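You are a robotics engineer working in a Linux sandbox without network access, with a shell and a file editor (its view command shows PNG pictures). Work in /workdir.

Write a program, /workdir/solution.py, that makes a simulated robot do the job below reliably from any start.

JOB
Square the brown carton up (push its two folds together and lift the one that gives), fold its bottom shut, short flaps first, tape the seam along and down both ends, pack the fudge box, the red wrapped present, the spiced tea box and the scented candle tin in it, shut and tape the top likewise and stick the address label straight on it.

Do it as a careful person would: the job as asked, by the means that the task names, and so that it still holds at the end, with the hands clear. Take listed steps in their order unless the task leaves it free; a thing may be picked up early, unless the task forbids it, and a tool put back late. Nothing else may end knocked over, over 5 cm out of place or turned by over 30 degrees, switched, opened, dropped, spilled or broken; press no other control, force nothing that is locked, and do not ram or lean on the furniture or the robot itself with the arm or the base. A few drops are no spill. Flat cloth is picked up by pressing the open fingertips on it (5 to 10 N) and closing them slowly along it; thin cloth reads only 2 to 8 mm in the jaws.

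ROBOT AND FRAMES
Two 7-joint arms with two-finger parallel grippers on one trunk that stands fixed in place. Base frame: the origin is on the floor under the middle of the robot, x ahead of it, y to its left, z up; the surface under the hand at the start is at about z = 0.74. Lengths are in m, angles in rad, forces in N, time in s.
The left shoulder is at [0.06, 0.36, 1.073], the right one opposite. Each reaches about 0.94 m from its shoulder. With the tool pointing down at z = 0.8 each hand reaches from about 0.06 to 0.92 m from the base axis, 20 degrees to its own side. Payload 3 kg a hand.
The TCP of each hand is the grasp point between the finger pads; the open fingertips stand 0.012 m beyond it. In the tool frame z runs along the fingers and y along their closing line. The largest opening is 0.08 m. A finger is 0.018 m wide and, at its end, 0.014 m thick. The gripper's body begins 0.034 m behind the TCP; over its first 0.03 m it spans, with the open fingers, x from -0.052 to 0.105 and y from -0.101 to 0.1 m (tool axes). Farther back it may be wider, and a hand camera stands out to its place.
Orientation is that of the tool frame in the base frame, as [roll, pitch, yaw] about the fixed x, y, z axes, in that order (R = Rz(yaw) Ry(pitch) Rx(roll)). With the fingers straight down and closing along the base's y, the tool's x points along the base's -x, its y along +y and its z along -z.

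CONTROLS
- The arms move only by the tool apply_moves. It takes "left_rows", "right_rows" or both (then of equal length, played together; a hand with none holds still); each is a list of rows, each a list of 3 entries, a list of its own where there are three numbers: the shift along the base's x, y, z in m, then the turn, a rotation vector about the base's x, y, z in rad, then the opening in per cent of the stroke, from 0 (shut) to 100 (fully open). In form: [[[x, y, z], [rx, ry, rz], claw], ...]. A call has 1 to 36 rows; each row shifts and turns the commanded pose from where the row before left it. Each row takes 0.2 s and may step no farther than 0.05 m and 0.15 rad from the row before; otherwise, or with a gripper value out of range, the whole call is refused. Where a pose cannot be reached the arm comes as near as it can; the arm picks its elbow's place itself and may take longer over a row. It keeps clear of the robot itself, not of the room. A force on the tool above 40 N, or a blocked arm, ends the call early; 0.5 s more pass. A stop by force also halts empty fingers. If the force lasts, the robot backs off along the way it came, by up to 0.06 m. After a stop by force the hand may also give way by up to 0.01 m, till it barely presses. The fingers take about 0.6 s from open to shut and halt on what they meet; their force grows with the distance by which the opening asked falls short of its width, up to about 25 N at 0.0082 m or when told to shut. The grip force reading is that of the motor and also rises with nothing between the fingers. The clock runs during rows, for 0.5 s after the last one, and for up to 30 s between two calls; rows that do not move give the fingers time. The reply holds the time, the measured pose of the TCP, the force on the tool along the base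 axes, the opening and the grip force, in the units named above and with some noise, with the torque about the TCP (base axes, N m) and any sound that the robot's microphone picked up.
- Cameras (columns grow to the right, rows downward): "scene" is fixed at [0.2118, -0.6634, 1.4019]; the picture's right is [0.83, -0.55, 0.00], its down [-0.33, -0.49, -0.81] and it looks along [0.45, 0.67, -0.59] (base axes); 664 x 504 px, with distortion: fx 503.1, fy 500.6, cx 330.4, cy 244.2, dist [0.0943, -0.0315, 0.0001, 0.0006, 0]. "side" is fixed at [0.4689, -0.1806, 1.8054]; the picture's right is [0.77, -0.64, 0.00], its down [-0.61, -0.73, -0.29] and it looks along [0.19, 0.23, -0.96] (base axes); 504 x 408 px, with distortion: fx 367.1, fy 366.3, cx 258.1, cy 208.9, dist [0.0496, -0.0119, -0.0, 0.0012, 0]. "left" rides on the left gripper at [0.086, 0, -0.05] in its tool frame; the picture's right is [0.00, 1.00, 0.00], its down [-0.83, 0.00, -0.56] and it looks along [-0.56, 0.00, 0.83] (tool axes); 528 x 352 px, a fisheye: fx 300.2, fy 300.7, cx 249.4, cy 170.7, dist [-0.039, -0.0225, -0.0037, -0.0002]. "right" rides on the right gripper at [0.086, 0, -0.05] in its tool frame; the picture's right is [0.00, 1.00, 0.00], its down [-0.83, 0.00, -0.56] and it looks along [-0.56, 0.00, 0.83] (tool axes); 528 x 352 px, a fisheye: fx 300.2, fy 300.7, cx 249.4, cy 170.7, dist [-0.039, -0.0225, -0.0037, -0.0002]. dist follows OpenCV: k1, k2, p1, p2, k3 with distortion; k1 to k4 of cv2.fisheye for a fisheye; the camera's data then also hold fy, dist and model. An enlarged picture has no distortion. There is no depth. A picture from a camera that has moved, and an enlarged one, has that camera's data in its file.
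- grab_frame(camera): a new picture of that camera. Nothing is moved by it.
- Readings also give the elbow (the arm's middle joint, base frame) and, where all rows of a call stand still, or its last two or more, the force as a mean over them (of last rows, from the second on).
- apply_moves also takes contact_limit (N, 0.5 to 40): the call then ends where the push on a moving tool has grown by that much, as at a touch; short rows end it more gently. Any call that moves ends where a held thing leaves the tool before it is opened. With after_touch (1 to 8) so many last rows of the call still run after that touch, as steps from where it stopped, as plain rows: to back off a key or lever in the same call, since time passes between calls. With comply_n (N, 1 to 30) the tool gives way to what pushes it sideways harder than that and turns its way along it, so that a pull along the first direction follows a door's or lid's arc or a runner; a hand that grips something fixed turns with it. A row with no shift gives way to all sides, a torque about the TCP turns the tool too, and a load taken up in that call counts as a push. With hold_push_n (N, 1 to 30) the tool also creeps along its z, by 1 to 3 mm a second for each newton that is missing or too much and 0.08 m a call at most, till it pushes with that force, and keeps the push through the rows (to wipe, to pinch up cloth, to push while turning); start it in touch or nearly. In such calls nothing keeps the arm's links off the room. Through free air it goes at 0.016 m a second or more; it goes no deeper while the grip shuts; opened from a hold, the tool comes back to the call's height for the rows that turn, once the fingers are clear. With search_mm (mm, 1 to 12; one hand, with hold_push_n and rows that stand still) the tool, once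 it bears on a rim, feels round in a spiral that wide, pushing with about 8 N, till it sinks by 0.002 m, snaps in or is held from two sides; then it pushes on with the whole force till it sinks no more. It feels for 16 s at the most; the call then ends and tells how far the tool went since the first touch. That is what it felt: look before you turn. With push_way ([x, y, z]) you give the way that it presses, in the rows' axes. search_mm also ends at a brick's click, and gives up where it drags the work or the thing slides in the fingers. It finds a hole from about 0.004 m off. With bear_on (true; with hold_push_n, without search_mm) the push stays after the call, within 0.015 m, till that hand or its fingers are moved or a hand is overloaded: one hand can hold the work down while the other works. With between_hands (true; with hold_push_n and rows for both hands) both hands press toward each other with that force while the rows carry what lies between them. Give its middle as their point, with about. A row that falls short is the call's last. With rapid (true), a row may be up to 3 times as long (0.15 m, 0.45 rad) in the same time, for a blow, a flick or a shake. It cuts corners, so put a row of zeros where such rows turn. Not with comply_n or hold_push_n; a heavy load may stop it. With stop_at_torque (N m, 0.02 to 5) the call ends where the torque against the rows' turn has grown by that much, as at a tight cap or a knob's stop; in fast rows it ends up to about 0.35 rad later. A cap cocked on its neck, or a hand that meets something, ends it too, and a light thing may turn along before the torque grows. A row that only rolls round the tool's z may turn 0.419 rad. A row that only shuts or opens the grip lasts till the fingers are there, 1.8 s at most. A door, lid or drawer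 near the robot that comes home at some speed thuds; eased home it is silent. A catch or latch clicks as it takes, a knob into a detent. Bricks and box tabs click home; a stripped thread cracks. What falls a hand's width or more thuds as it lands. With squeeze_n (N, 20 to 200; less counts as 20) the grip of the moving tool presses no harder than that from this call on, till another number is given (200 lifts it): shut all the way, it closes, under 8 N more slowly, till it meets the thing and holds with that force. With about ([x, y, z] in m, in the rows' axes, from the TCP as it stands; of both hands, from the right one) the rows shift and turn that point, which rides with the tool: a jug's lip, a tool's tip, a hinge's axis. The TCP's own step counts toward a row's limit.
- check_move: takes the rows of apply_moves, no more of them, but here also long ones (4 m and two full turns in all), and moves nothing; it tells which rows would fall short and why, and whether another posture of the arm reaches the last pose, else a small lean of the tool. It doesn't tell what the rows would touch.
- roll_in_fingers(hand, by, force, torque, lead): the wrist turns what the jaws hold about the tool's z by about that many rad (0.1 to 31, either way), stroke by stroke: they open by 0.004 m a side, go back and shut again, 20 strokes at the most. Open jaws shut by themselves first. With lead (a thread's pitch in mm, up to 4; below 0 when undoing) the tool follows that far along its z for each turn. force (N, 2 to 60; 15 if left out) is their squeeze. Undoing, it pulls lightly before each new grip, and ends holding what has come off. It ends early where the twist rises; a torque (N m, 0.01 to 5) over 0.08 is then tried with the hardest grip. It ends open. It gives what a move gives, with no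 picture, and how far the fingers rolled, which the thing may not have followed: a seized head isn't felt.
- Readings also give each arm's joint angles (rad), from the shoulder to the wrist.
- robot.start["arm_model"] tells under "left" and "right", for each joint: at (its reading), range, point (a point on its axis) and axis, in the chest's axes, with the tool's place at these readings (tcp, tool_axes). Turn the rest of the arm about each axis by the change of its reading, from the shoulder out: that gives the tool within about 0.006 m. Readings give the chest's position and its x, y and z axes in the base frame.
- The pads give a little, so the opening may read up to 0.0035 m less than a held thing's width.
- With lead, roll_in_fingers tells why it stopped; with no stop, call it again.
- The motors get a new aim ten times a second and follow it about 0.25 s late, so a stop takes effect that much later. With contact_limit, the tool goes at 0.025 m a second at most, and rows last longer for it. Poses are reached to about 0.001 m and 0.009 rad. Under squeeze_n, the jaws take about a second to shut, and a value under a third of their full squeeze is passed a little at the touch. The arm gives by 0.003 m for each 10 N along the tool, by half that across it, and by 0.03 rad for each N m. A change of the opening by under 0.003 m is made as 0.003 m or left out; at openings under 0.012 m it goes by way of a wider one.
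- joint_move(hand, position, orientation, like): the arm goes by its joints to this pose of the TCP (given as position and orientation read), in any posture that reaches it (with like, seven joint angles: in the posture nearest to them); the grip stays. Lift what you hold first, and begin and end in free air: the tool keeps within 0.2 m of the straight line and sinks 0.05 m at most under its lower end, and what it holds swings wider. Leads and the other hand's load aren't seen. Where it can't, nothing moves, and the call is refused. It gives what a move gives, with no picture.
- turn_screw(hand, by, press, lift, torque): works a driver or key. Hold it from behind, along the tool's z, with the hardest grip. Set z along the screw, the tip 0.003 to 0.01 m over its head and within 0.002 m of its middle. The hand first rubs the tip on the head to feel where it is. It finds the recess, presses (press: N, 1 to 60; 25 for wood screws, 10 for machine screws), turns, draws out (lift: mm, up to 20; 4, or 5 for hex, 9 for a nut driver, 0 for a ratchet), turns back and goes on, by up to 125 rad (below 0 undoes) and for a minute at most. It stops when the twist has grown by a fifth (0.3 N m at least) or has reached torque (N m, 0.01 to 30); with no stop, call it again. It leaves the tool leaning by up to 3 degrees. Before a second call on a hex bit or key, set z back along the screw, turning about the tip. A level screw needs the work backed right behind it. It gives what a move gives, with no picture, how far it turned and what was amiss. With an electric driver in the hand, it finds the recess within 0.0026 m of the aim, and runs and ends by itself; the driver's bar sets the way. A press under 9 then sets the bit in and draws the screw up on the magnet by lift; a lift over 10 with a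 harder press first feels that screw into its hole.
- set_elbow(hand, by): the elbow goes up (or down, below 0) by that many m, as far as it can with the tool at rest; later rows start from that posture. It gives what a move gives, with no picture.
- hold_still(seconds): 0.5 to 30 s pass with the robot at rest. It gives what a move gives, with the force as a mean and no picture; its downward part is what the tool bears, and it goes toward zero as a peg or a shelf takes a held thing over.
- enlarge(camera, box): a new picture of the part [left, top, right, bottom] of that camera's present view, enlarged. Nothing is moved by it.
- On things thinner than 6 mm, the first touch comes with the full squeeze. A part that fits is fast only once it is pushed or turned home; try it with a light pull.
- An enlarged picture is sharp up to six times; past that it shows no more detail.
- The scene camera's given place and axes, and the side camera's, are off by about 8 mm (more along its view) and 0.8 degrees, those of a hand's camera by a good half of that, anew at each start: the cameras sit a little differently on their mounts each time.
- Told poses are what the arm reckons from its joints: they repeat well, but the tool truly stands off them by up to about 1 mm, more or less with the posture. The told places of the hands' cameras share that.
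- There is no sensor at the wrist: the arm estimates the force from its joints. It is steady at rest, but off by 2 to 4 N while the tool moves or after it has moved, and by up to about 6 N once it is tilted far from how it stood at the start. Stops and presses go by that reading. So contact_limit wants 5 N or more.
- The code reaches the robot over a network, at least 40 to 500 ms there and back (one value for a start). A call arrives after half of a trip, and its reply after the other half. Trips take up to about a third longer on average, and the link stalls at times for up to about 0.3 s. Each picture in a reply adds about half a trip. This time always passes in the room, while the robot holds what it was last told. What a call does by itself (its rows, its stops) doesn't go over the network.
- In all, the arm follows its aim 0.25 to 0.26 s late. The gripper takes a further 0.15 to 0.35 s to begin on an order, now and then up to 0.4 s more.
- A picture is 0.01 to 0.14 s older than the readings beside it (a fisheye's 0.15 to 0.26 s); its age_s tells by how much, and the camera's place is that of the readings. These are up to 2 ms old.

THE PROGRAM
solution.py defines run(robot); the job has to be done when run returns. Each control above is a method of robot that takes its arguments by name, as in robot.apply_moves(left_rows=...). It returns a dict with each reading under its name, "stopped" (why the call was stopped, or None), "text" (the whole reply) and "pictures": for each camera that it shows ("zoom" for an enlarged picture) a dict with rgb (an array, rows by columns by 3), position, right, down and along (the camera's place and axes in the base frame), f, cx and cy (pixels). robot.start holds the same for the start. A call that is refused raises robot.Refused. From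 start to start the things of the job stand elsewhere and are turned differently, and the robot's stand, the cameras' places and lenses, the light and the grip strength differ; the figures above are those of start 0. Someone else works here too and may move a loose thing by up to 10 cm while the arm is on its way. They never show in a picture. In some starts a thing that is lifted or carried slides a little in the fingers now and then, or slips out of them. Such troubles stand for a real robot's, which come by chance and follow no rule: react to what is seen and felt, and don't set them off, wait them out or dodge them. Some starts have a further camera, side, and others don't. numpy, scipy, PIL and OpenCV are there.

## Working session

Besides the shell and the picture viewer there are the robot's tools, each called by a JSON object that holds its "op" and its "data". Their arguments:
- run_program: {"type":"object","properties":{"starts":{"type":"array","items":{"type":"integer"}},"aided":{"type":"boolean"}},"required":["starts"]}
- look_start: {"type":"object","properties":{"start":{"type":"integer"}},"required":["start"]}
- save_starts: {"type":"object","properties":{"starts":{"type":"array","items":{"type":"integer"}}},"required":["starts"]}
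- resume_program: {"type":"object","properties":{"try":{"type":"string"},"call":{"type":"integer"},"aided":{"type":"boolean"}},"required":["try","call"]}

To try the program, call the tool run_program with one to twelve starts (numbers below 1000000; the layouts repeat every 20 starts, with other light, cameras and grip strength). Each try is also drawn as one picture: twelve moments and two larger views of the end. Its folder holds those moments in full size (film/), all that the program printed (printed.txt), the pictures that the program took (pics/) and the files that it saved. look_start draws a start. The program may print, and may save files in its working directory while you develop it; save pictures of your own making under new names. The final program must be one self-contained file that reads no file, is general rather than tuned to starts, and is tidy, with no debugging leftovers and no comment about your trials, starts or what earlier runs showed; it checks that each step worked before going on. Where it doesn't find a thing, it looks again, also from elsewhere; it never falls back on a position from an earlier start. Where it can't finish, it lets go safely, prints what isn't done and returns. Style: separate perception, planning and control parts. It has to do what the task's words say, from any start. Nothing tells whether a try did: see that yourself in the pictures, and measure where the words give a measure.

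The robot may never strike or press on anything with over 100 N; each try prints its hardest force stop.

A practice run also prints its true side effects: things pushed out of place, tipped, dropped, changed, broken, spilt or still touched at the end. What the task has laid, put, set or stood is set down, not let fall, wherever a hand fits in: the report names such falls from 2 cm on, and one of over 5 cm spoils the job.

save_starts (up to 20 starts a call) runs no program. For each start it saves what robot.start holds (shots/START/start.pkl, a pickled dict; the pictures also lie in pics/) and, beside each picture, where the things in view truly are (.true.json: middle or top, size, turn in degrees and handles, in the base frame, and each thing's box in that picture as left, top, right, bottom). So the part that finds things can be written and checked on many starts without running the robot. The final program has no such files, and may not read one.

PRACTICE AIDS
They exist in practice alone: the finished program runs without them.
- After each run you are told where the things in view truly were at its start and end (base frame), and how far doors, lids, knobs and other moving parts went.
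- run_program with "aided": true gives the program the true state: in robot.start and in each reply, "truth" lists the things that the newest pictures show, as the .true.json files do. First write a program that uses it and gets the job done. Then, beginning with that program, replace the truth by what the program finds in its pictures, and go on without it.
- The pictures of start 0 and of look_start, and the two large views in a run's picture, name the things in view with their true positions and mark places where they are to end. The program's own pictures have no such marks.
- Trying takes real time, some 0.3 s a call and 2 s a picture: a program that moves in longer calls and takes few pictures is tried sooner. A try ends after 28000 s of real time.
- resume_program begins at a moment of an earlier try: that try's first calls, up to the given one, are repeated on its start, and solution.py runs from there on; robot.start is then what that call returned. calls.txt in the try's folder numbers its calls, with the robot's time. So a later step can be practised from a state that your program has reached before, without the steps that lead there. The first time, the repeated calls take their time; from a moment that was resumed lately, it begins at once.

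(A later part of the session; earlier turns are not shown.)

```bash
cd /workdir; cat src/50_job.py src/60_run.py
```

```text
# ============================================================================= job

GENTLE, LOOSE, FIRM = 20, 25, 200    # squeeze of the jaws in N
TRIES = 3


def is_off(place, goal, distance, turn):
    return np.linalg.norm((place.p - goal.p)[:2]) > distance or abs(wrap(place.yaw - goal.yaw)) > turn


class Job:
    def __init__(self, robot):
        self.arms = Arms(robot)
        self.eyes = Eyes(self.arms)
        self.places = {}        # where each thing was last seen
        self.carton = None
        self.gun_home = None

    def repeat(self, action, check, hands=HANDS, tries=TRIES):
        """Does `action` till `check`, which names a fault or gives None, finds nothing amiss."""
        for _ in range(tries):
            try:
                action()
            except Trouble as trouble:
                print('Trouble: %s' % trouble)
                self.withdraw(*hands)
            try:
                fault = check()
            except Trouble as trouble:
                fault = str(trouble)
            if not fault:
                return
            print('Fault: %s' % fault)
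        raise Failure(fault)

    def withdraw(self, *hands):
        """Raises the hands clear of the work."""
        for hand in hands:
            self.arms.adopt_measured(hand)
            self.arms.move(**{hand: Pose(raised(hand, self.arms.aim[hand].p, 1.03))}, step=0.02, may_stop=True, may_miss=True)

    # --------------------------------------------------------------------- looking

    def look(self, **poses):
        self.arms.travel(**poses, wait=1, may_miss=True)
        return [self.eyes.view(hand) for hand in poses]

    def survey(self):
        views = self.eyes.calibrate([view for poses in table_looks() for view in self.look(**poses)])
        for thing in (FLAT, GUN, LABEL, *ITEMS):
            self.places[thing] = self.eyes.find(views[-2:] + views[6:8] + views[2:4], [thing])
        self.gun_home = self.places[GUN] or self.find(GUN)

    def find(self, thing, hands=HANDS):
        """Looks where the thing was last seen, from several sides if need be, and then all over the table."""
        near, place = self.places.get(thing), None
        for poses in thing_looks(thing, near) if near else ():
            place = place or self.eyes.find(self.look(**poses), [near.lie], near)
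        self.places[thing] = place or self.search(thing, hands)
        return self.places[thing]

    def search(self, thing, hands):
        """Finds a thing that may be anywhere and lie on any of its sides."""
        for looks in (table_looks()[1::2], table_looks()[::2]):
            views = [view for poses in looks for view in self.look(**{hand: poses[hand] for hand in hands})]
            near = self.eyes.find(views, lies_of(thing), least=0.5)
            if near:
                views = [view for poses in thing_looks(thing, near) for view in self.look(**poses)]
                place = self.eyes.find(views, lies_of(thing), near, reach=0.04, least=0.62)
                if place:
                    return place
        raise Trouble('the %s was not found' % getattr(thing, 'name', thing))

    def hover_over(self, thing, hand, hover, height):
        """Brings the hand to the thing and gives its place as seen from there, in case it was moved."""
        for _ in range(TRIES):
            place = self.find(thing, [hand])
            self.arms.travel(**{hand: hover(place)}, height=height, wait=1)
            place = self.eyes.find([self.eyes.view(hand)], [place.lie], place, reach=0.008, swing=6, least=0.55)
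            if place:
                self.places[thing] = None
                return place
        raise Trouble('the %s does not stay in place' % getattr(thing, 'name', thing))

    def find_carton(self):
        for poses in carton_looks(self.carton.p):
            views = self.look(**poses)
            self.arms.unwind(*HANDS)
            carton = self.eyes.carton(views, self.carton)
            if carton:
                self.carton = carton
                return views
        raise Trouble('the standing carton was not found')

    def find_held_carton(self):
        views = []
        for pose in held_looks(self.carton):
            views += self.look(right=pose)
            carton = self.eyes.carton(views, self.carton)
            if carton and carton.is_shut():
                self.carton = carton
                return
        raise Trouble('the long flaps are not down')

    # ------------------------------------------------------------------ setting up

    def drag_flat(self):
        arms, flat = self.arms, self.find(FLAT)
        arms.travel(**drag_poses(flat, 0.02), height=0.9)
        arms.move(**drag_poses(flat, 0.006), step=0.008)
        arms.move(**drag_poses(flat), step=0.002, wait=1)
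        way = [Place(flat.p + t * (FLAT_PLACE.p - flat.p), flat.yaw + t * (FLAT_PLACE.yaw - flat.yaw))
               for t in np.linspace(0.2, 1, 5)]
        arms.move_both([drag_poses(place) for place in way], step=0.012, turn=0.06)
        self.places[FLAT] = Place(FLAT_PLACE.p, FLAT_PLACE.yaw, FLAT)

    def flat_fault(self):
        if is_off(self.find(FLAT), FLAT_PLACE, 0.018, 4):
            return 'the flat carton is not where it can be opened'

    def open_carton(self):
        """Pushes the folds together, lifts the one that gives, stands the carton up and bends it square."""
        self.repeat(self.drag_flat, self.flat_fault)
        arms, flat = self.arms, self.places[FLAT]
        path, middle = upending(flat)
        self.carton = Carton((*middle[:2], RIM_ON_FLAPS), flat.yaw + 62, 8)
        ready = fold_poses(flat, 0, 0, -0.006, *SQUARING[0][3:])
        arms.travel(**{hand: shifted(pose, 0.02 * Z) for hand, pose in ready.items()}, height=0.9)
        arms.move(**{hand: shifted(pose, 0.004 * Z) for hand, pose in ready.items()}, step=0.008)
        arms.move(**ready, step=0.001)
        try:
            arms.move(**fold_poses(flat, *SQUARING[0]), step=0.006, turn=0.06)
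            if arms.clamping(flat.v) < 10:
                raise Trouble('the fingers missed the folds')
            for stages in (SQUARING[1:3], SQUARING[3:5], SQUARING[5:]):
                arms.move_both([fold_poses(flat, *stage) for stage in stages], step=0.006, turn=0.06)
            if arms.clamping(flat.v) > 15:
                raise Trouble('the fold did not give')
            arms.move_both(path, step=0.01, turn=0.06)
            arms.part(flat.v, -OVERBEND, step=0.005)
            arms.robot.hold_still(seconds=14)
            arms.part(flat.v, OVERBEND, step=0.008)
        finally:
            arms.part(flat.v, 0.018, step=0.008, may_stop=True)
        arms.shift(0.24 * Z)

    def opening_fault(self):
        self.find_carton()

    def carry_carton(self):
        """Takes the carton by a flap to where it is taped."""
        arms, carton = self.arms, self.carton
        goal = Carton((*FOLDING_PLACE.p[:2], carton.p[2]), FOLDING_PLACE.yaw)
        take, put = flap_pinch(carton), flap_pinch(goal)._replace(grip=None)
        arms.travel(left=shifted(take, 0.04 * Z), right=park_pose('right'))
        arms.move(left=take, step=0.015)
        try:
            arms.grip('left', 0, squeeze_n=GENTLE)
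            arms.move(left=[shifted(take._replace(grip=None), 0.02 * Z), shifted(put, 0.02 * Z), put], step=0.015, turn=0.08)
        finally:
            arms.grip('left', 45)
        self.carton = goal

    def carrying_fault(self):
        self.find_carton()
        if is_off(self.carton, FOLDING_PLACE, 0.012, 4):
            return 'the carton is not where it can be taped'

    def set_up(self):
        self.repeat(self.open_carton, self.opening_fault)
        self.repeat(self.carry_carton, self.carrying_fault)

    # ----------------------------------------------------------------------- flaps

    def spread_flaps(self, flaps):
        """`flaps` gives each hand one of two opposite flaps, so that their pushes cancel."""
        arms, carton = self.arms, self.carton.squared(0.5)
        inside = {hand: flap_touch(carton, flap, 0, False, 18, gap=0.008) for hand, flap in flaps.items()}
        arms.travel(**{hand: shifted(pose, 0.04 * Z) for hand, pose in inside.items()})
        arms.move(**{hand: [inside[hand]] + flap_sweep(carton, flap, 0, -130, False, 18)
                     + flap_sweep(carton, flap, -118, -50, False, 18, gap=0.003) for hand, flap in flaps.items()})
        self.carton.flaps.update(dict.fromkeys(flaps.values(), SPREAD))

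    def flap_fault(self, flaps, angle):
        self.find_carton()
        for flap in flaps:
            if abs(self.carton.flaps[flap] - angle) > 22:
                return 'the %s flap stands at %.0f degrees instead of %.0f' % (flap, self.carton.flaps[flap], angle)

    def spread(self, **flaps):
        self.repeat(lambda: self.spread_flaps(flaps), lambda: self.flap_fault(flaps.values(), SPREAD))

    def fold_short_flaps(self):
        arms, carton = self.arms, self.carton.squared()
        flaps = {'left': 'near', 'right': 'far'}
        start = min(carton.flaps['near'], carton.flaps['far'])
        start -= 12 * (start < -20)
        behind = {hand: short_flap_push(carton, flap, start, gap=0.012) for hand, flap in flaps.items()}
        arms.travel(**{hand: shifted(pose, 0.05 * Z) for hand, pose in behind.items()})
        arms.move(**{hand: [behind[hand]] + [short_flap_push(carton, flap, a) for a in angles_between(start, 70)]
                     + [crease_press(carton, flap, 125)] for hand, flap in flaps.items()}, step=0.015, wait=1)
        arms.move(**{hand: short_flap_push(carton, flap, 40) for hand, flap in flaps.items()}, step=0.02)
        self.carton.flaps.update(near=CREASED, far=CREASED)

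    def fold_long_flaps(self):
        """Ends with the left hand holding both flaps down."""
        arms, carton = self.arms, self.carton.squared()
        left_start, right_start = (min(carton.flaps[flap] - 25, 40) for flap in ('left', 'right'))
        push = dict(outside=True, lean=35, along=0.075, grip=0)
        behind = flap_touch(carton, 'right', right_start, gap=0.015, **push)
        if carton.flaps['right'] < 20:
            hold = short_flap_hold(carton)
            arms.travel(left=shifted(hold, 0.09 * Z), right=shifted(behind, 0.08 * Z))
            arms.move(left=hold, right=behind, step=0.012)
            arms.move(right=flap_sweep(carton, 'right', right_start, 50, **push))
            arms.move(left=shifted(hold, 0.10 * Z + 0.015 * carton.v), step=0.02)
        else:
            arms.travel(left=park_pose('left'), right=behind)
        behind = left_flap_push(carton, left_start, gap=0.015)
        arms.travel(left=shifted(behind, 0.10 * Z), height=0.9)
        arms.move(left=behind, right=flap_sweep(carton, 'right', 60, 82, **push), step=0.02)
        arms.move(right=flap_touch(carton, 'right', SHUT, **push), step=0.003)
        arms.bear_down('right', 18)
        arms.move(left=[left_flap_push(carton, a) for a in angles_between(left_start, 88)] + [seam_hold(carton, 0.026, 0, 0)])
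        arms.grip('left', 40)
        arms.move(left=[seam_hold(carton, 0.016, 0, 60), seam_hold(carton, 0.006, 0, 90)], step=0.005, wait=1)
        arms.move(left=seam_hold(carton, 0.006, -0.003, 90), step=0.005)
        arms.shift(0.06 * Z - 0.03 * carton.v, ['right'])
        arms.bear_down('left', 16)
        self.carton = Carton(carton.p, carton.yaw, 0, dict.fromkeys(FLAPS, SHUT))

    # ------------------------------------------------------------------------ tape

    def drag_gun(self, gun):
        arms, path = self.arms, gun_drag(gun, self.gun_home)
        arms.travel(right=shifted(path[0], 0.03 * Z), height=self.carton.p[2] + 0.1)
        arms.move(right=path[0], step=0.008)
        arms.bear_down('right', 14)
        sunk = arms.aim['right'].p - path[0].p
        arms.move(right=[shifted(pose, sunk) for pose in path[1:]], step=0.012, turn=0.08, hold_push_n=14, push_way=[0, 0, -1])
        self.withdraw('right')

    def flip_gun(self, gun):
        arms = self.arms
        raising, turning, laying = gun_flip(gun, self.gun_home)
        arms.travel(right=shifted(raising[0], 0.04 * Z)._replace(grip=60), height=0.9)
        arms.move(right=raising[0], step=0.01)
        arms.grip('right', 0, squeeze_n=LOOSE)
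        try:
            arms.move(right=raising[1:], step=0.015)
            arms.move(right=turning, step=0.02)
            arms.move(right=laying, step=0.01)
        finally:
            arms.grip('right', 60)

    def holds_gun(self):
        return self.arms.holds('right', HANDLE_WIDTH)

    def lay_gun_down(self):
        arms, grasp = self.arms, gun_grasp(self.gun_home)._replace(grip=None)
        arms.travel(right=shifted(grasp, 0.025 * Z), height=self.carton.p[2] + 0.22)
        arms.move(right=shifted(grasp, 0.001 * Z), step=0.005)
        arms.grip('right', 60)
        self.places[GUN] = self.gun_home

    def bring_gun_home(self):
        """One step towards the gun lying in its place with the roll up."""
        if self.holds_gun():
            return self.lay_gun_down()
        gun, home = self.places[GUN] or self.find(GUN), self.gun_home
        self.places[GUN] = None
        if gun.lie == GUN or is_off(gun, home, 0.035, 18):
            self.drag_gun(gun)
            self.places[GUN] = Place(home.p, home.yaw, gun.lie)
        else:
            self.flip_gun(gun)
            self.places[GUN] = home

    def gun_fault(self):
        gun = None if self.holds_gun() else self.find(GUN)
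        if not gun or gun.lie != GUN or is_off(gun, self.gun_home, 0.035, 18):
            return 'the tape gun does not lie in its place'

    def tidy_gun(self):
        if self.holds_gun() or self.gun_fault():
            self.repeat(self.bring_gun_home, self.gun_fault, ['right'], tries=7)

    def fetch_gun(self):
        arms = self.arms
        gun = self.hover_over(GUN, 'right', lambda place: shifted(gun_grasp(place), 0.08 * Z), 0.9)
        arms.move(right=[shifted(gun_grasp(gun), 0.04 * Z), gun_grasp(gun)], step=0.01)
        arms.grip('right', 0, squeeze_n=FIRM)
        if not self.holds_gun():
            arms.grip('right', 60)
            raise Trouble('the tape gun was missed')
        arms.shift(0.11 * Z, ['right'], step=0.02)
        arms.travel(right=gun_upright(self.carton), height=0)

    def hold_top(self, along, across, lean, force):
        arms = self.arms
        arms.move(left=[shifted(arms.aim['left'], 0.025 * Z), top_hold(self.carton, along, across, lean, 0.03)])
        arms.true_up('left')
        arms.move(left=top_hold(self.carton, along, across, lean, 0.004), step=0.012)
        arms.bear_down('left', force, rows=10)

    def draw_tape(self):
        """Up the far end, along the seam and down the near end, where the tape is cut."""
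        arms, carton = self.arms, self.carton
        arms.move(right=gun_pose(carton, 0.158, -0.03, 86), step=0.025)
        arms.move(right=gun_pose(carton, *TAPE_READY), step=0.01)
        arms.true_up('right')
        arms.move(right=gun_path(carton, TAPE_START, 0.003), wait=2)
        for wind in (12, 16, 20):
            if 'rip' not in arms.heard:
                arms.move(right=gun_pose(carton, *TAPE_START[-1][:3], wind), turn=0.03, wait=2)
        arms.move(right=gun_path(carton, TAPE_UP, 0.005), wait=2)
        self.hold_top(0, 0.058, 40, 16)
        arms.move(right=gun_path(carton, TAPE_ALONG, 0.008), wait=2)
        self.hold_top(0.065, 0.005, 26, 20)
        for marks, step in zip(tape_finish(arms.squeeze('right')), (0.004, 0.004, 0.005, 0.008)):
            arms.move(right=gun_path(carton, marks, step), wait=2)
        arms.travel(left=park_pose('left'))

    def tape_shut(self):
        self.tidy_gun()
        if min(self.carton.flaps.values()) > 0 and is_off(self.carton, TAPING_PLACE, 0.008, 2.5):
            self.slide_carton()
        self.fold_long_flaps()
        self.find_held_carton()
        if is_off(self.carton, TAPING_PLACE, 0.028, 5):
            raise Trouble('the carton has slid out of reach')
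        try:
            self.fetch_gun()
            self.draw_tape()
        finally:
            if self.holds_gun():
                self.lay_gun_down()

    def tape_fault(self):
        views = self.look(**tape_looks(self.carton)) + self.find_carton()
        if not self.carton.is_shut():
            return 'the flaps did not stay shut'
        bare = self.eyes.bare_parts(views, self.carton)
        if bare:
            return 'there is no tape on the ' + ' and the '.join(bare)

    def shut_and_tape(self):
        self.repeat(self.fold_short_flaps, lambda: self.flap_fault(('near', 'far'), CREASED))
        self.repeat(self.tape_shut, self.tape_fault, tries=5)

    def close_bottom(self):
        self.spread(left='left', right='right')
        self.shut_and_tape()

    # ----------------------------------------------------------- moving the carton

    def clamp_carton(self):
        """Takes the carton between the hands and gives the height at which they hold it."""
        arms, carton = self.arms, self.carton
        height = max(carton.p[2] - 0.09, TABLE + 0.075)
        arms.travel(**clamp_poses(carton, height + 0.13, gap=0.04))
        arms.move(**clamp_poses(carton, height, gap=0.015))
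        arms.move(**clamp_poses(carton, height), step=0.005, wait=2)
        if arms.clamping(carton.v) < 5:
            arms.part(carton.v, 0.03, step=0.008)
            raise Trouble('the hands missed the carton')
        return height

    def release_carton(self, height, pitch=12, roll=0):
        arms, carton = self.arms, self.carton
        arms.move(**clamp_poses(carton, height, pitch, roll), step=0.004)
        arms.move(**clamp_poses(carton, height, pitch, roll, 0.015), step=0.008)
        arms.move(**clamp_poses(carton, height + 0.15, pitch, roll, 0.04))

    def slide_carton(self):
        height, old = self.clamp_carton(), self.carton
        self.carton = Carton((*TAPING_PLACE.p[:2], old.p[2]), TAPING_PLACE.yaw, old.shear, old.flaps)
        self.arms.move_both([clamp_poses(carton, height + 0.006) for carton in (old, self.carton)], step=0.008, turn=0.05)
        self.release_carton(height)
        self.find_carton()

    def roll_carton(self):
        arms, air = self.arms, 0.94
        height = self.clamp_carton()
        landing = TABLE + self.carton.p[2] - height + 0.0055
        arms.move_both([clamp_poses(self.carton, height + 0.02), clamp_poses(self.carton, air, 0)], step=0.02, turn=0.08)
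        self.carton = Carton((*TAPING_PLACE.p[:2], RIM_ON_BOTTOM), TAPING_PLACE.yaw)
        arms.move_both([clamp_poses(self.carton, air, 0, roll) for roll in (0, 60, 120, 180)])
        arms.move(**clamp_poses(self.carton, landing + 0.02, 14, 180), step=0.02, turn=0.08)
        self.release_carton(landing, 14, 180)

    def rolling_fault(self):
        self.find_carton()
        if self.carton.is_shut():
            return 'the carton has not been turned over'

    def turn_over(self):
        self.tidy_gun()
        self.repeat(self.roll_carton, self.rolling_fault)

    # --------------------------------------------------------------------- packing

    def open_top(self):
        self.spread(left='left', right='right')
        self.spread(left='near', right='far')

    def set_down(self, item, release):
        arms = self.arms
        arms.travel(left=shifted(release, 0.13 * Z), height=max(release.p[2] + 0.13, 0.92))
        arms.move(left=shifted(release, 0.07 * Z), step=0.02)
        arms.move(left=release, step=0.005, contact_limit=9, may_stop=True)
        if not arms.holds('left', item.width) or arms.measured('left').p[2] > release.p[2] + 0.045:
            raise Trouble('the %s could not be set down' % item.name)
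        arms.grip('left', 100 * (item.width + 0.008) / STROKE)
        arms.shift(0.13 * Z, ['left'], step=0.02)

    def carry_in(self, item):
        arms = self.arms
        arms.travel(right=park_pose('right'))
        place = self.hover_over(item, 'left', lambda place: shifted(item_grasp(place), 0.07 * Z), 0.9)
        item, grasp = place.lie, item_grasp(place)
        arms.move(left=[shifted(grasp, 0.03 * Z), grasp], step=0.012)
        arms.grip('left', 0, squeeze_n=GENTLE)
        if not arms.holds('left', item.width):
            arms.grip('left', grasp.grip)
            raise Trouble('the %s was missed' % item.name)
        try:
            arms.shift(0.04 * Z, ['left'], step=0.015)
            self.set_down(item, item_release(item, self.carton))
        finally:
            if arms.holds('left', item.width):
                self.set_down(item, grasp._replace(grip=None))

    def packing_fault(self, *items):
        views = self.find_carton()
        for item in items:
            if not self.eyes.is_inside(views, item, self.carton):
                return 'the %s is not in the carton' % item.name

    def pack(self, item):
        self.repeat(lambda: self.carry_in(item), lambda: self.packing_fault(item), ['left'])

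    # ----------------------------------------------------------------------- label

    def peel_label(self):
        arms, end = self.arms, -LABEL_SIZE[0] / 2
        label = self.hover_over(LABEL, 'left', lambda place: label_hand(place, end - 0.03, 0.02, 35, 40), 0.95)
        arms.move(left=[label_hand(label, end - 0.02, 0, 35), label_hand(label, end + LABEL_BITE, 0, 35)], step=0.01)
        arms.grip('left', 0, squeeze_n=FIRM)
        arms.move(left=[label_hand(label, end + 0.004, 0.015, 35), label_hand(label, end - 0.02, 0.05, 35)], step=0.006)

    def lay_label(self):
        """The left hand lays the label's free end down, the right one pins it and the left one smooths it."""
        arms, place = self.arms, label_place(self.carton)
        arms.travel(right=park_pose('right'))
        self.peel_label()
        arms.travel(left=label_hand(place, -0.025, 0.11, 35), height=0.96, wait=1)
        arms.move(left=[label_hand(place, *mark) for mark in
                        ((-0.021, 0.08, 35), (-0.029, 0.06, 35), (-0.042, 0.035, 40), (-0.044, 0.022, 42))], step=0.005)
        arms.travel(right=shifted(label_press(place, 0.04, 0.06, 22, 0), 0.03 * place.u), height=1.0)
        arms.move(right=[label_press(place, 0.04, 0.01, 22, 0), label_press(place, 0.04, -0.0035, 22, 0)], step=0.008)
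        arms.grip('left', 12)
        arms.move(left=[label_hand(place, -0.058, 0.020, 42), label_hand(place, -0.07, 0.022, 42)], step=0.003)
        arms.move(left=[label_hand(place, -0.10, 0.05, 42), shifted(label_hand(place, -0.10, 0.08, 42), 0.15 * place.v)])
        arms.shift(0.03 * Z, ['right'])
        arms.travel(left=park_pose('left'), right=park_pose('right'), height=0.95)
        path = []
        for along in np.linspace(0.046, -0.046, 5):
            path += [label_press(place, along, lift, 0, 45) for lift in (0.008, -0.003, -0.003, 0.008)]
        arms.travel(left=path[0], height=0.95)
        arms.move(left=path, step=0.008)

    def label_fault(self):
        views = self.find_carton()
        goal = label_place(self.carton)
        label = self.eyes.find(views, [LABEL], goal, reach=0.08, swing=45, level=goal.p[2])
        if not label:
            return 'the label is not on the carton'
        if abs(label.yaw - goal.yaw) > 8:
            return 'the label is crooked'

    def stick_label(self):
        self.repeat(self.lay_label, self.label_fault)

    # --------------------------------------------------------------- the whole job

    def let_go(self):
        """Lowers what a hand still holds onto what is under it and takes the hands clear of the work."""
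        arms = self.arms
        for hand in HANDS:
            if arms.aim[hand].grip == 0 and arms.opening(hand) > 0.004:
                arms.adopt_measured(hand)
                arms.shift((TABLE + TIP - arms.aim[hand].p[2]) * Z, [hand], step=0.005, contact_limit=9, may_stop=True, may_miss=True)
                arms.grip(hand, 100, may_stop=True)
        self.withdraw(*HANDS)
        arms.travel(**{hand: park_pose(hand)._replace(grip=100) for hand in HANDS}, may_stop=True, may_miss=True)

    def steps(self):
        return [('look the table over', self.survey), ('square the carton up', self.set_up),
                ('shut and tape the bottom', self.close_bottom), ('turn the carton over', self.turn_over),
                ('open the top', self.open_top),
                *(('pack the ' + item.name, lambda item=item: self.pack(item)) for item in ITEMS),
                ('shut and tape the top', self.shut_and_tape), ('stick the label on', self.stick_label),
                ('put the tape gun back', self.tidy_gun)]


def run(robot):
    job = Job(robot)
    steps = job.steps()
    try:
        while steps:
            steps[0][1]()
            steps.pop(0)
        print('The carton is packed, taped and labelled.')
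    except (Trouble, Failure, robot.Refused) as problem:
        print('Stopped: %s.' % problem)
        print('Not done: %s.' % ', '.join(name for name, _ in steps))
    finally:
        job.let_go()
```

```bash
cd /workdir; cat src/10_base.py src/30_plan.py
```

```text
"""Sets up a flat carton, tapes its bottom, packs it, tapes its top and labels it.

Parts: geometry and dimensions, perception (pictures to poses), planning (poses to
hand paths), control (paths to robot calls) and the job, which checks every step.
Lengths are in metres and angles in degrees unless they are named otherwise.
"""
import re
from collections import namedtuple

import cv2
import numpy as np
from scipy import ndimage
from scipy.optimize import least_squares
from scipy.spatial.transform import Rotation

# ======================================================================== geometry

X, Y, Z = np.eye(3)
HANDS = ('left', 'right')
SIDE = {'left': 1, 'right': -1}

Pose = namedtuple('Pose', 'p R grip', defaults=(None, None, None))


def unit(v):
    v = np.asarray(v, float)
    return v / np.linalg.norm(v)


def sin(deg):
    return np.sin(np.radians(deg))


def cos(deg):
    return np.cos(np.radians(deg))


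def heading(deg):
    return np.array([cos(deg), sin(deg), 0.0])


def wrap(angle, period=360, about=0):
    return (angle - about + period / 2) % period - period / 2 + about


def rot(axis, deg):
    return Rotation.from_rotvec(unit(axis) * np.radians(deg)).as_matrix()


def rotvec(R):
    return Rotation.from_matrix(R).as_rotvec()


def tool_axes(fingers, camera_side):
    """The tool frame with its z along `fingers` and its x towards `camera_side`."""
    z = unit(fingers)
    x = unit(camera_side - np.dot(camera_side, z) * z)
    return np.column_stack([x, np.cross(z, x), z])


def shifted(pose, by):
    return pose._replace(p=pose.p + by)


DOWN = tool_axes(-Z, -X)

# ====================================================================== dimensions

TABLE = 0.74
TABLE_MIDDLE, TABLE_REACH = np.array([0.71, 0, TABLE]), (0.28, 0.6)
SHOULDER = {hand: np.array([0.06, 0.36 * SIDE[hand], 1.073]) for hand in HANDS}
TIP = 0.012                                # fingertips beyond the TCP
STROKE = 0.08
CAMERA_AT = np.array([0.086, 0, -0.05])    # hand camera in the tool frame

HALF_LONG, HALF_SHORT = 0.1118, 0.0768     # carton middle to the middle of its walls
WALL, FLAP, BOARD = 0.101, 0.075, 0.0035
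SHORT_DROP = 0.004                         # the short flaps hinge lower than the long ones
RIM_ON_FLAPS = TABLE + FLAP + WALL + 0.0005
RIM_ON_BOTTOM = TABLE + WALL + 0.0015

UPRIGHT, SPREAD, CREASED, SHUT = 0, -63, 63, 90    # the angles at which flaps rest
FLAPS = ('near', 'far', 'left', 'right')
FLAT_SIZE = (0.251, 0.372)

FLAT, GUN, LABEL = 'flat carton', 'tape gun', 'address label'
UPTURNED_GUN = 'upturned tape gun'

GUN_HEIGHT = 0.769                         # mid-plane of the lying tape gun
GUN_GRIP = np.array([-0.041, -0.017, 0])   # in the gun's frame
GUN_ROLLER = np.array([0.141, -0.050, 0])
GUN_HUB = np.array([0.0367, 0.010, 0.024])
HANDLE_WIDTH = 0.022
TAPE_WIDTH = 0.048

LABEL_SIZE = (0.114, 0.076)
LABEL_HEIGHT = 0.815
MAT_TOP = TABLE + 0.006

Item = namedtuple('Item', 'name length width height round')
FUDGE = Item('fudge box', 0.075, 0.044, 0.030, False)
PRESENT = Item('red wrapped present', 0.070, 0.046, 0.034, False)
TEA = Item('spiced tea box', 0.066, 0.046, 0.038, False)
CANDLE = Item('scented candle tin', 0.052, 0.052, 0.037, True)
ITEMS = (FUDGE, PRESENT, TEA, CANDLE)


def lies_of(thing):
    """The ways in which a thing can lie."""
    if thing == GUN:
        return [GUN, UPTURNED_GUN]
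    if isinstance(thing, Item) and not thing.round:
        _, length, width, height, _ = thing
        return [thing, thing._replace(width=height, height=width), thing._replace(length=width, width=height, height=length)]
    return [thing]


class Place:
    """A point with a level heading: u points along the heading and v to its left.

    `lie` tells how the thing at that place lies."""

    def __init__(self, p, yaw, lie=None):
        self.p, self.yaw, self.lie = np.asarray(p, float), float(yaw), lie
        self.u, self.v = heading(yaw), heading(yaw + 90)

    def at(self, along=0.0, across=0.0, up=0.0):
        return self.p + along * self.u + across * self.v + up * Z

    def local(self, point):
        d = np.asarray(point) - self.p
        return np.stack([d @ self.u, d @ self.v, d @ Z], -1)


class Carton(Place):
    """A standing carton: p is the middle of its upper rim and u runs along the seam.

    The upper flaps are 'near', 'far' (short) and 'left', 'right' (long). A flap's angle
    is 0 upright, 90 shut and below 0 when it is spread outwards."""

    def __init__(self, p, yaw, shear=0.0, flaps=None):
        super().__init__(p, yaw)
        self.shear, self.flaps = shear, dict(flaps or dict.fromkeys(FLAPS, UPRIGHT))

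    def hinge(self, flap):
        """The middle of a flap's hinge and the level direction into the carton."""
        side, ahead = HALF_SHORT * heading(self.yaw + 90 + self.shear), heading(self.yaw + self.shear)
        return {'left': (self.p + side, -self.v),
                'right': (self.p - side, self.v),
                'near': (self.at(-HALF_LONG, 0, -SHORT_DROP), ahead),
                'far': (self.at(HALF_LONG, 0, -SHORT_DROP), -ahead)}[flap]

    def is_shut(self):
        return min(self.flaps.values()) > 80

    def squared(self, share=1.0):
        """The same carton with that share of its shear taken out."""
        return Carton(self.p, self.yaw + 0.3 * share * self.shear, (1 - share) * self.shear, self.flaps)


# ======================================================================== planning

FLAT_PLACE = Place((0.57, -0.105, TABLE), 0)          # clear of the mat and the tape gun
TAPING_PLACE = Place((0.606, -0.09, TABLE), -9)      # where both arms reach all of the standing carton
FOLDING_PLACE = Place(TAPING_PLACE.p, -13)           # the carton turns a little as its flaps square it
TRAVEL_HEIGHT = 1.08


def look_pose(target, distance, bearing, tilt=26):
    """A hand whose camera sees `target` above the fingers, looking along `bearing`."""
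    sight = sin(tilt) * heading(bearing) - cos(tilt) * Z
    R = rot(Z, bearing) @ rot(Y, 26 - tilt) @ DOWN
    return Pose(np.asarray(target) - distance * sight - R @ CAMERA_AT, R, 100)


def carton_looks(middle, distance=0.41):
    """Ways for both hands to look at the carton, the best first."""
    return [{hand: look_pose(middle, distance + farther, -bearing * SIDE[hand], tilt) for hand in HANDS}
            for farther, bearing, tilt in ((0, 65, 31), (0.04, 40, 38))]


def thing_looks(thing, place):
    """Ways to look at a thing on the table, the best first."""
    if thing == FLAT:
        return carton_looks(place.p, 0.48)
    hand, distance, tilt = {GUN: ('right', 0.34, 20), LABEL: ('left', 0.24, 26)}.get(thing, ('left', 0.33, 26))
    tilt += np.interp(place.p[0], [0.78, 0.96], [0, 22])
    return [{hand: look_pose(place.p, distance + farther, -bearing * SIDE[hand], tilt)}
            for farther, bearing in ((0, 0), (0.04, 45), (0.06, -30))]


def table_looks():
    """Views of the whole table from differently turned hands."""
    targets = {hand: TABLE_MIDDLE + [-0.02, -0.07 + 0.29 * SIDE[hand], 0.04] for hand in HANDS}
    sides = [{hand: look_pose(targets[hand], distance, bearing - 10 * SIDE[hand], tilt) for hand in HANDS}
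             for bearing, tilt, distance in ((0, 48, 0.40), (50, 26, 0.36), (10, 8, 0.36), (-20, 22, 0.42), (-55, 30, 0.35))]
    return sides + carton_looks(TABLE_MIDDLE - [0.05, 0.1, 0], 0.48)[:1]


def tape_looks(carton):
    """Each hand looks at one end wall."""
    return {'left': look_pose(carton.at(-0.11, 0, -0.03), 0.27, -50, 55),
            'right': look_pose(carton.at(0.11, 0, -0.03), 0.27, 115, 50)}


def held_looks(carton):
    """Ways for the right hand to look at the carton while the left one holds it shut."""
    return [look_pose(carton.at(0.02, 0, -0.04), 0.38, bearing, tilt) for bearing, tilt in ((112, 42), (85, 48))]


def park_pose(hand):
    return Pose(np.array([0.5, -0.04 + 0.36 * SIDE[hand], TRAVEL_HEIGHT]), rot(Z, -45 * SIDE[hand]) @ DOWN)


def drag_poses(flat, lift=0.0):
    """Both hands' fingertips pressed on the flat carton, whose folds run along u."""
    return {hand: Pose(flat.at(0, 0.01 + 0.11 * SIDE[hand], 0.0192 + lift),
                       tool_axes(-Z, SIDE[hand] * flat.v), 70) for hand in HANDS}


# opening angle, rise of the left fold, squeeze, lean of the left and of the right hand
SQUARING = ((0, 0, .012, -10, 2), (1, 1, .012, -10, 2), (2, 2, .012, -10, 2), (4, 4, .012, -10, 2),
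            (8, 8, .012, -10, 2), (15, 12, .008, -5, 2), (25, 15, .003, 0, 5), (40, 16, 0, 10, 10),
            (60, 24, 0, 20, 20), (75, 30, 0, 35, 30), (90, 34, 0, 45, 35))
OVERBEND = 0.0425   # each hand's way past square, from where the folds spring back to square
FOLD_HOLD = 0.012    # the folds are held this far from their middle, towards the bottom flaps


def fold_poses(flat, opened, rise, squeeze, left_lean, right_lean):
    """The fingers' sides against the two folds while the carton rocks on the crease between them."""
    crease = flat.at(-FOLD_HOLD, -0.035)
    fall = opened - rise
    contact = {'left': crease + (0.22 * cos(rise) + 0.001 - squeeze) * flat.v + (0.0055 + 0.22 * sin(rise)) * Z,
               'right': crease - (0.15 * cos(fall) - squeeze) * flat.v + (0.005 + 0.15 * sin(fall)) * Z}
    poses = {}
    for hand, lean, depth in (('left', left_lean, 0.006), ('right', right_lean, 0.0045)):
        R = rot(flat.u, -SIDE[hand] * lean) @ tool_axes(-Z, SIDE[hand] * flat.v)
        poses[hand] = Pose(contact[hand] - R @ [-0.009, 0, TIP - depth], R, 48)
    return poses


def upending(flat):
    """Hand poses that lift the opened carton and stand it on its top flaps, and its middle then."""
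    held = fold_poses(flat, *SQUARING[-1])
    axis = flat.at(-FOLD_HOLD, -0.006, 0.129)
    standing = TABLE + FLAP + WALL / 2 + FOLD_HOLD - axis[2]
    path = []
    for turn, rise in ((0, 0.045), (30, 0.055), (60, 0.05), (90, 0.035), (90, standing)):
        Q = rot(flat.v, turn)
        path.append({hand: Pose(axis + Q @ (pose.p - axis) + rise * Z - 0.008 * SIDE[hand] * flat.v, Q @ pose.R)
                     for hand, pose in held.items()})
    return path, axis


def flap_pinch(carton):
    return Pose(carton.hinge('left')[0] + 0.062 * Z, tool_axes(-Z, -carton.u), 45)


def flap_touch(carton, flap, angle, outside, lean, along=0.0, gap=0.0, grip=70, splay=0.0, overlap=0.018):
    """Fingers that lean outwards and touch a flap near its edge, from outside or from inside.

    `splay` leans the hand to its left as well, away from the other arm."""
    hinge, inward = carton.hinge(flap)
    side = 1 if outside else -1
    reach = sin(angle) * inward + cos(angle) * Z
    face = sin(angle) * Z - cos(angle) * inward
    shaft = cos(lean) * Z - sin(lean) * inward
    out = -cos(lean) * inward - sin(lean) * Z
    if side * (angle + lean) < 0:
        tip = hinge + FLAP * reach + side * (0.0108 + gap) * out - overlap * shaft
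    else:
        tip = hinge + (FLAP - overlap) * reach + side * (0.0108 + gap) * face
    return Pose(tip + 0.004 * shaft + along * carton.u, rot(out, splay) @ tool_axes(-shaft, out), grip)


def angles_between(start, end, step=12):
    return np.linspace(start, end, int(abs(end - start) / step) + 2)


def flap_sweep(carton, flap, start, end, outside, lean, **options):
    return [flap_touch(carton, flap, a, outside, lean, **options) for a in angles_between(start, end)]


def short_flap_push(carton, flap, angle, gap=0.0):
    lean, splay = np.interp(angle, [-10, 50], [4, 22]), np.interp(angle, [-50, -10], [10, 0])
    overlap = np.interp(angle, [-50, -10, 10, 60], [0.018, 0.009, 0.009, 0.018])
    return flap_touch(carton, flap, angle, True, lean, gap=gap, splay=splay, overlap=overlap)


def crease_press(carton, flap, angle):
    """Fingertips that press a short flap past shut, so that it springs back less."""
    hinge, inward = carton.hinge(flap)
    depth = 0.024
    corner = hinge + (depth + 0.002) / np.tan(np.radians(angle - 90)) * inward - depth * Z
    R = tool_axes(-cos(16) * Z + sin(16) * inward, -inward)
    return Pose(corner - R @ [0.009, 0, TIP], R, 70)


def short_flap_hold(carton):
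    """The gripper's body lies across both short flaps, leaving room for the right flap."""
    return Pose(carton.at(0, 0.036, -0.040), tool_axes(-Z, carton.v), 0)


HOLD_AT = -0.082    # where along the seam the left hand holds the long flaps down


def left_flap_push(carton, angle, gap=0.0):
    """Shut fingers behind the left flap, turned so that they can open across the seam afterwards."""
    hinge, inward = carton.hinge('left')
    lean = np.interp(angle, [-60, 20], [22, 0])
    reach = sin(angle) * inward + cos(angle) * Z
    face = sin(angle) * Z - cos(angle) * inward
    shaft = cos(lean) * Z - sin(lean) * inward
    out = -cos(lean) * inward - sin(lean) * Z
    if angle < -lean:
        tip = hinge + FLAP * reach + (0.016 + gap) * out - 0.016 * shaft
    else:
        tip = hinge + (FLAP - 0.018) * reach + 0.0058 * face + 0.010 * out
    return Pose(tip + 0.008 * shaft + HOLD_AT * carton.u, tool_axes(-shaft, -carton.u), 0)


def seam_hold(carton, across, lift, grip):
    """Fingertips that part across the seam, with the hand leaning out over the near end."""
    R = rot(carton.v, -28) @ tool_axes(-Z, -carton.u)
    return Pose(carton.at(HOLD_AT - 0.009, across, BOARD / 2 + lift) - R @ [0.009, 0, TIP], R, grip)


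def top_hold(carton, along, across, lean, lift):
    """Fingertips on the shut flaps, with the hand leaning out of the tape gun's way."""
    shaft = cos(lean) * Z + sin(lean) * carton.v
    return Pose(carton.at(along, across, 0.002 + lift) + TIP * shaft, tool_axes(-shaft, carton.v), 60)


# The gun is too nose-heavy for the pads alone, so the hand leans till the handle's end lies under it.
GUN_HOLD = rot(Y, -17.5) @ DOWN


def gun_grasp(gun):
    return Pose(gun.at(*GUN_GRIP), rot(Z, gun.yaw) @ GUN_HOLD, 55)


def gun_drag(gun, home):
    """Fingertips that press on the gun's hub and slide it home; they turn it late, when it has room."""
    upturned = gun.lie == UPTURNED_GUN
    start, goal = (place.at(GUN_HUB[0], 0 if upturned else GUN_HUB[1], 0.03) for place in (gun, home))
    inward = unit((home.at(-0.04, -0.09) - start) * [1, 1, 0])
    start = start - np.clip(start[0] - 0.915, 0, 0.045) * X
    turn = np.clip(wrap(home.yaw - gun.yaw), -110, 110)
    path = []
    for t in np.linspace(0, 1, 9):
        point = start + t * (goal - start) * [1, 1, 0]
        lean = np.interp(point[0], [0.76, 0.92], [0, 38])
        R = rot(Z, turn * t * t) @ tool_axes(-cos(lean) * Z - sin(lean) * inward, inward)
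        path.append(Pose(point - R @ [0.009 * min(1, lean / 10), 0, TIP], R, 32 if upturned else 70))
    return path


def gun_flip(gun, home):
    """Held by the handle's end, the gun swings in the jaws: it is raised till it hangs, turned and laid down again."""
    end, length = np.array([-0.128, 0.0175, 0]), 0.284
    R = rot(Z, gun.yaw) @ DOWN
    raising = [Pose(gun.at(*end) + length * ((1 - cos(a)) * gun.u + sin(a) * Z) - 0.007 * Z, rot(gun.v, -0.6 * a) @ R)
               for a in range(0, 76, 15)]
    above = raising[-1].p * [1, 1, 0] + (TABLE + length + 0.05) * Z
    turning = [Pose(above, rot(Z, a) @ R) for a in (0, 90, 180 - gun.yaw)]
    goal = Place(home.at(*end * [1, -1, 1]) * [1, 1, 0] + TABLE * Z, 0)
    laying = [Pose(goal.at(along, 0, up), rot(goal.v, -lean) @ tool_axes(-Z, goal.u)) for along, up, lean in
              ((0.22, 0.31, 30), (0.2, 0.27, 30), (0.125, 0.235, 30), (0.055, 0.17, 25), (0.016, 0.095, 15), (0, 0.032, 5))]
    return raising, turning + laying[:1], laying[1:]


def gun_pose(carton, along, up, pitch, wind=0.0, across=0.0):
    """The hand that holds the gun's roller at a point of the seam's plane, nose down by `pitch`.

    The jaws give like a spring about their axis; `wind` turns the hand on, to press with that spring."""
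    axes = rot(Z, carton.yaw) @ rot(Y, pitch) @ rot(X, 90)
    return Pose(carton.at(along, across, up) + axes @ (GUN_GRIP - GUN_ROLLER), rot(carton.v, wind) @ axes @ GUN_HOLD)


def gun_upright(carton):
    """The gun is turned nose down low over the free table beside the carton."""
    return gun_pose(carton, 0.16, TABLE + 0.07 - carton.p[2], 86, across=-0.26)


def gun_path(carton, marks, step):
    path = []
    for a, b in zip(np.array(marks[:-1]), np.array(marks[1:])):
        n = int(np.ceil(max(np.hypot(*(b - a)[:2]) / step, abs(b[2] - a[2]) / 4, abs(b[3] - a[3]) / 1.5, 1)))
        path += [gun_pose(carton, *(a + (b - a) * k / n)) for k in range(1, n + 1)]
    return path


# the roller's way as (along the seam, above the rim, pitch of the gun, wind)
TAPE_READY = (0.142, -0.040, 86, 0)
TAPE_START = [TAPE_READY, (0.122, -0.040, 86, 0), (0.122, -0.040, 86, 8)]
TAPE_UP = [TAPE_START[-1], (0.122, -0.015, 84, 8), (0.121, -0.002, 72, 3), (0.119, 0.007, 64, 1),
           (0.113, 0.011, 62, 0), (0.075, 0.011, 62, 0)]
TAPE_ALONG = [TAPE_UP[-1], (-0.095, 0.011, 62, 0)]


def tape_finish(squeeze):
    """The ways round the near edge, down the wall, through the cut and clear. Weak jaws give more and go deeper."""
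    wall, low = np.interp(squeeze, [20, 40], [-0.115, -0.1205]), np.interp(squeeze, [20, 40], [-0.046, -0.060])
    over = [TAPE_ALONG[-1], (-0.136, 0.011, 62, 0), (-0.136, 0.004, 45, 0), (-0.132, -0.003, 10, 0), (-0.122, -0.003, 10, 0)]
    down = [over[-1], (wall, -0.008, 10, 0), (wall, low, 10, 0)]
    cut = [down[-1], (-0.122, -0.060, 35, 0), (-0.1235, -0.060, 51, 0)]
    leave = [cut[-1], (-0.145, -0.060, 58, 0), (-0.235, -0.050, 80, 0)]
    return over, down, cut, leave


def clamp_poses(carton, height, pitch=12, roll=0, gap=-0.004):
    """Level hands whose fingertips face each other on the long walls, rolled about their common axis."""
    poses = {}
    for hand in HANDS:
        out = SIDE[hand] * carton.v
        R = rot(np.cross(out, Z), pitch) @ rot(carton.v, -roll) @ tool_axes(-out, Z)
        touch = np.array([*carton.p[:2], height]) + (HALF_SHORT + BOARD / 2 + gap) * out
        poses[hand] = Pose(touch + (0.004 + 0.005 * sin(pitch)) * out - 0.008 * R[:, 2], R, 80)
    return poses


# Where an item goes: the hand's place along and across the seam, its lean along the seam (to
# pass the short wall), its lean from the camera's side and how far off its middle the item is held.
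Slot = namedtuple('Slot', 'along across lean tilt off_middle')
SLOTS = {FUDGE.name: Slot(0.057, -0.004, 20, 9, 0), PRESENT.name: Slot(-0.057, -0.004, -20, 9, 0),
         TEA.name: Slot(0, -0.006, 0, 8, 0.018), CANDLE.name: Slot(0, 0.042, 0, 20, 0)}
GRASP_DEPTH = 0.001    # of the TCP below an item's top


def item_grasp(place):
    """`place` is the middle of the item's top; the camera looks along u."""
    item = place.lie
    slot = SLOTS[item.name]
    R = rot(place.v, slot.tilt) @ tool_axes(-Z, -place.u)
    return Pose(place.at(-slot.off_middle, 0, -GRASP_DEPTH), R, 100 * (item.width + 0.026) / STROKE)


def item_release(item, carton):
    slot = SLOTS[item.name]
    R = rot(carton.v, -slot.lean) @ rot(carton.u, slot.tilt) @ tool_axes(-Z, carton.v)
    hang = (item.height - GRASP_DEPTH) * cos(slot.lean) + item.width / 2 * abs(sin(slot.lean))
    height = max(TABLE + 0.009 + hang, 0.793 if slot.lean else 0)
    return Pose(np.array([*carton.at(slot.along, slot.across)[:2], height]), R)


LABEL_BITE = 0.010    # how far in from its end the label is pinched


def label_hand(place, along, up, pitch, grip=None):
    """Fingertips at a point over the label's middle line, closing across the label's face."""
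    fingers = cos(pitch) * place.u - sin(pitch) * Z
    return Pose(place.at(along, 0, up) - TIP * fingers, tool_axes(fingers, place.v), grip)


def label_press(place, along, lift, lean, grip):
    shaft = cos(lean) * Z + sin(lean) * place.u
    return Pose(place.at(along, 0, lift + 0.009 * abs(sin(lean))) + TIP * shaft,
                tool_axes(-shaft, place.u if lean > 0 else -place.u), grip)


def label_place(carton):
    return Place(carton.at(0, 0.035, BOARD / 2), carton.yaw)
```

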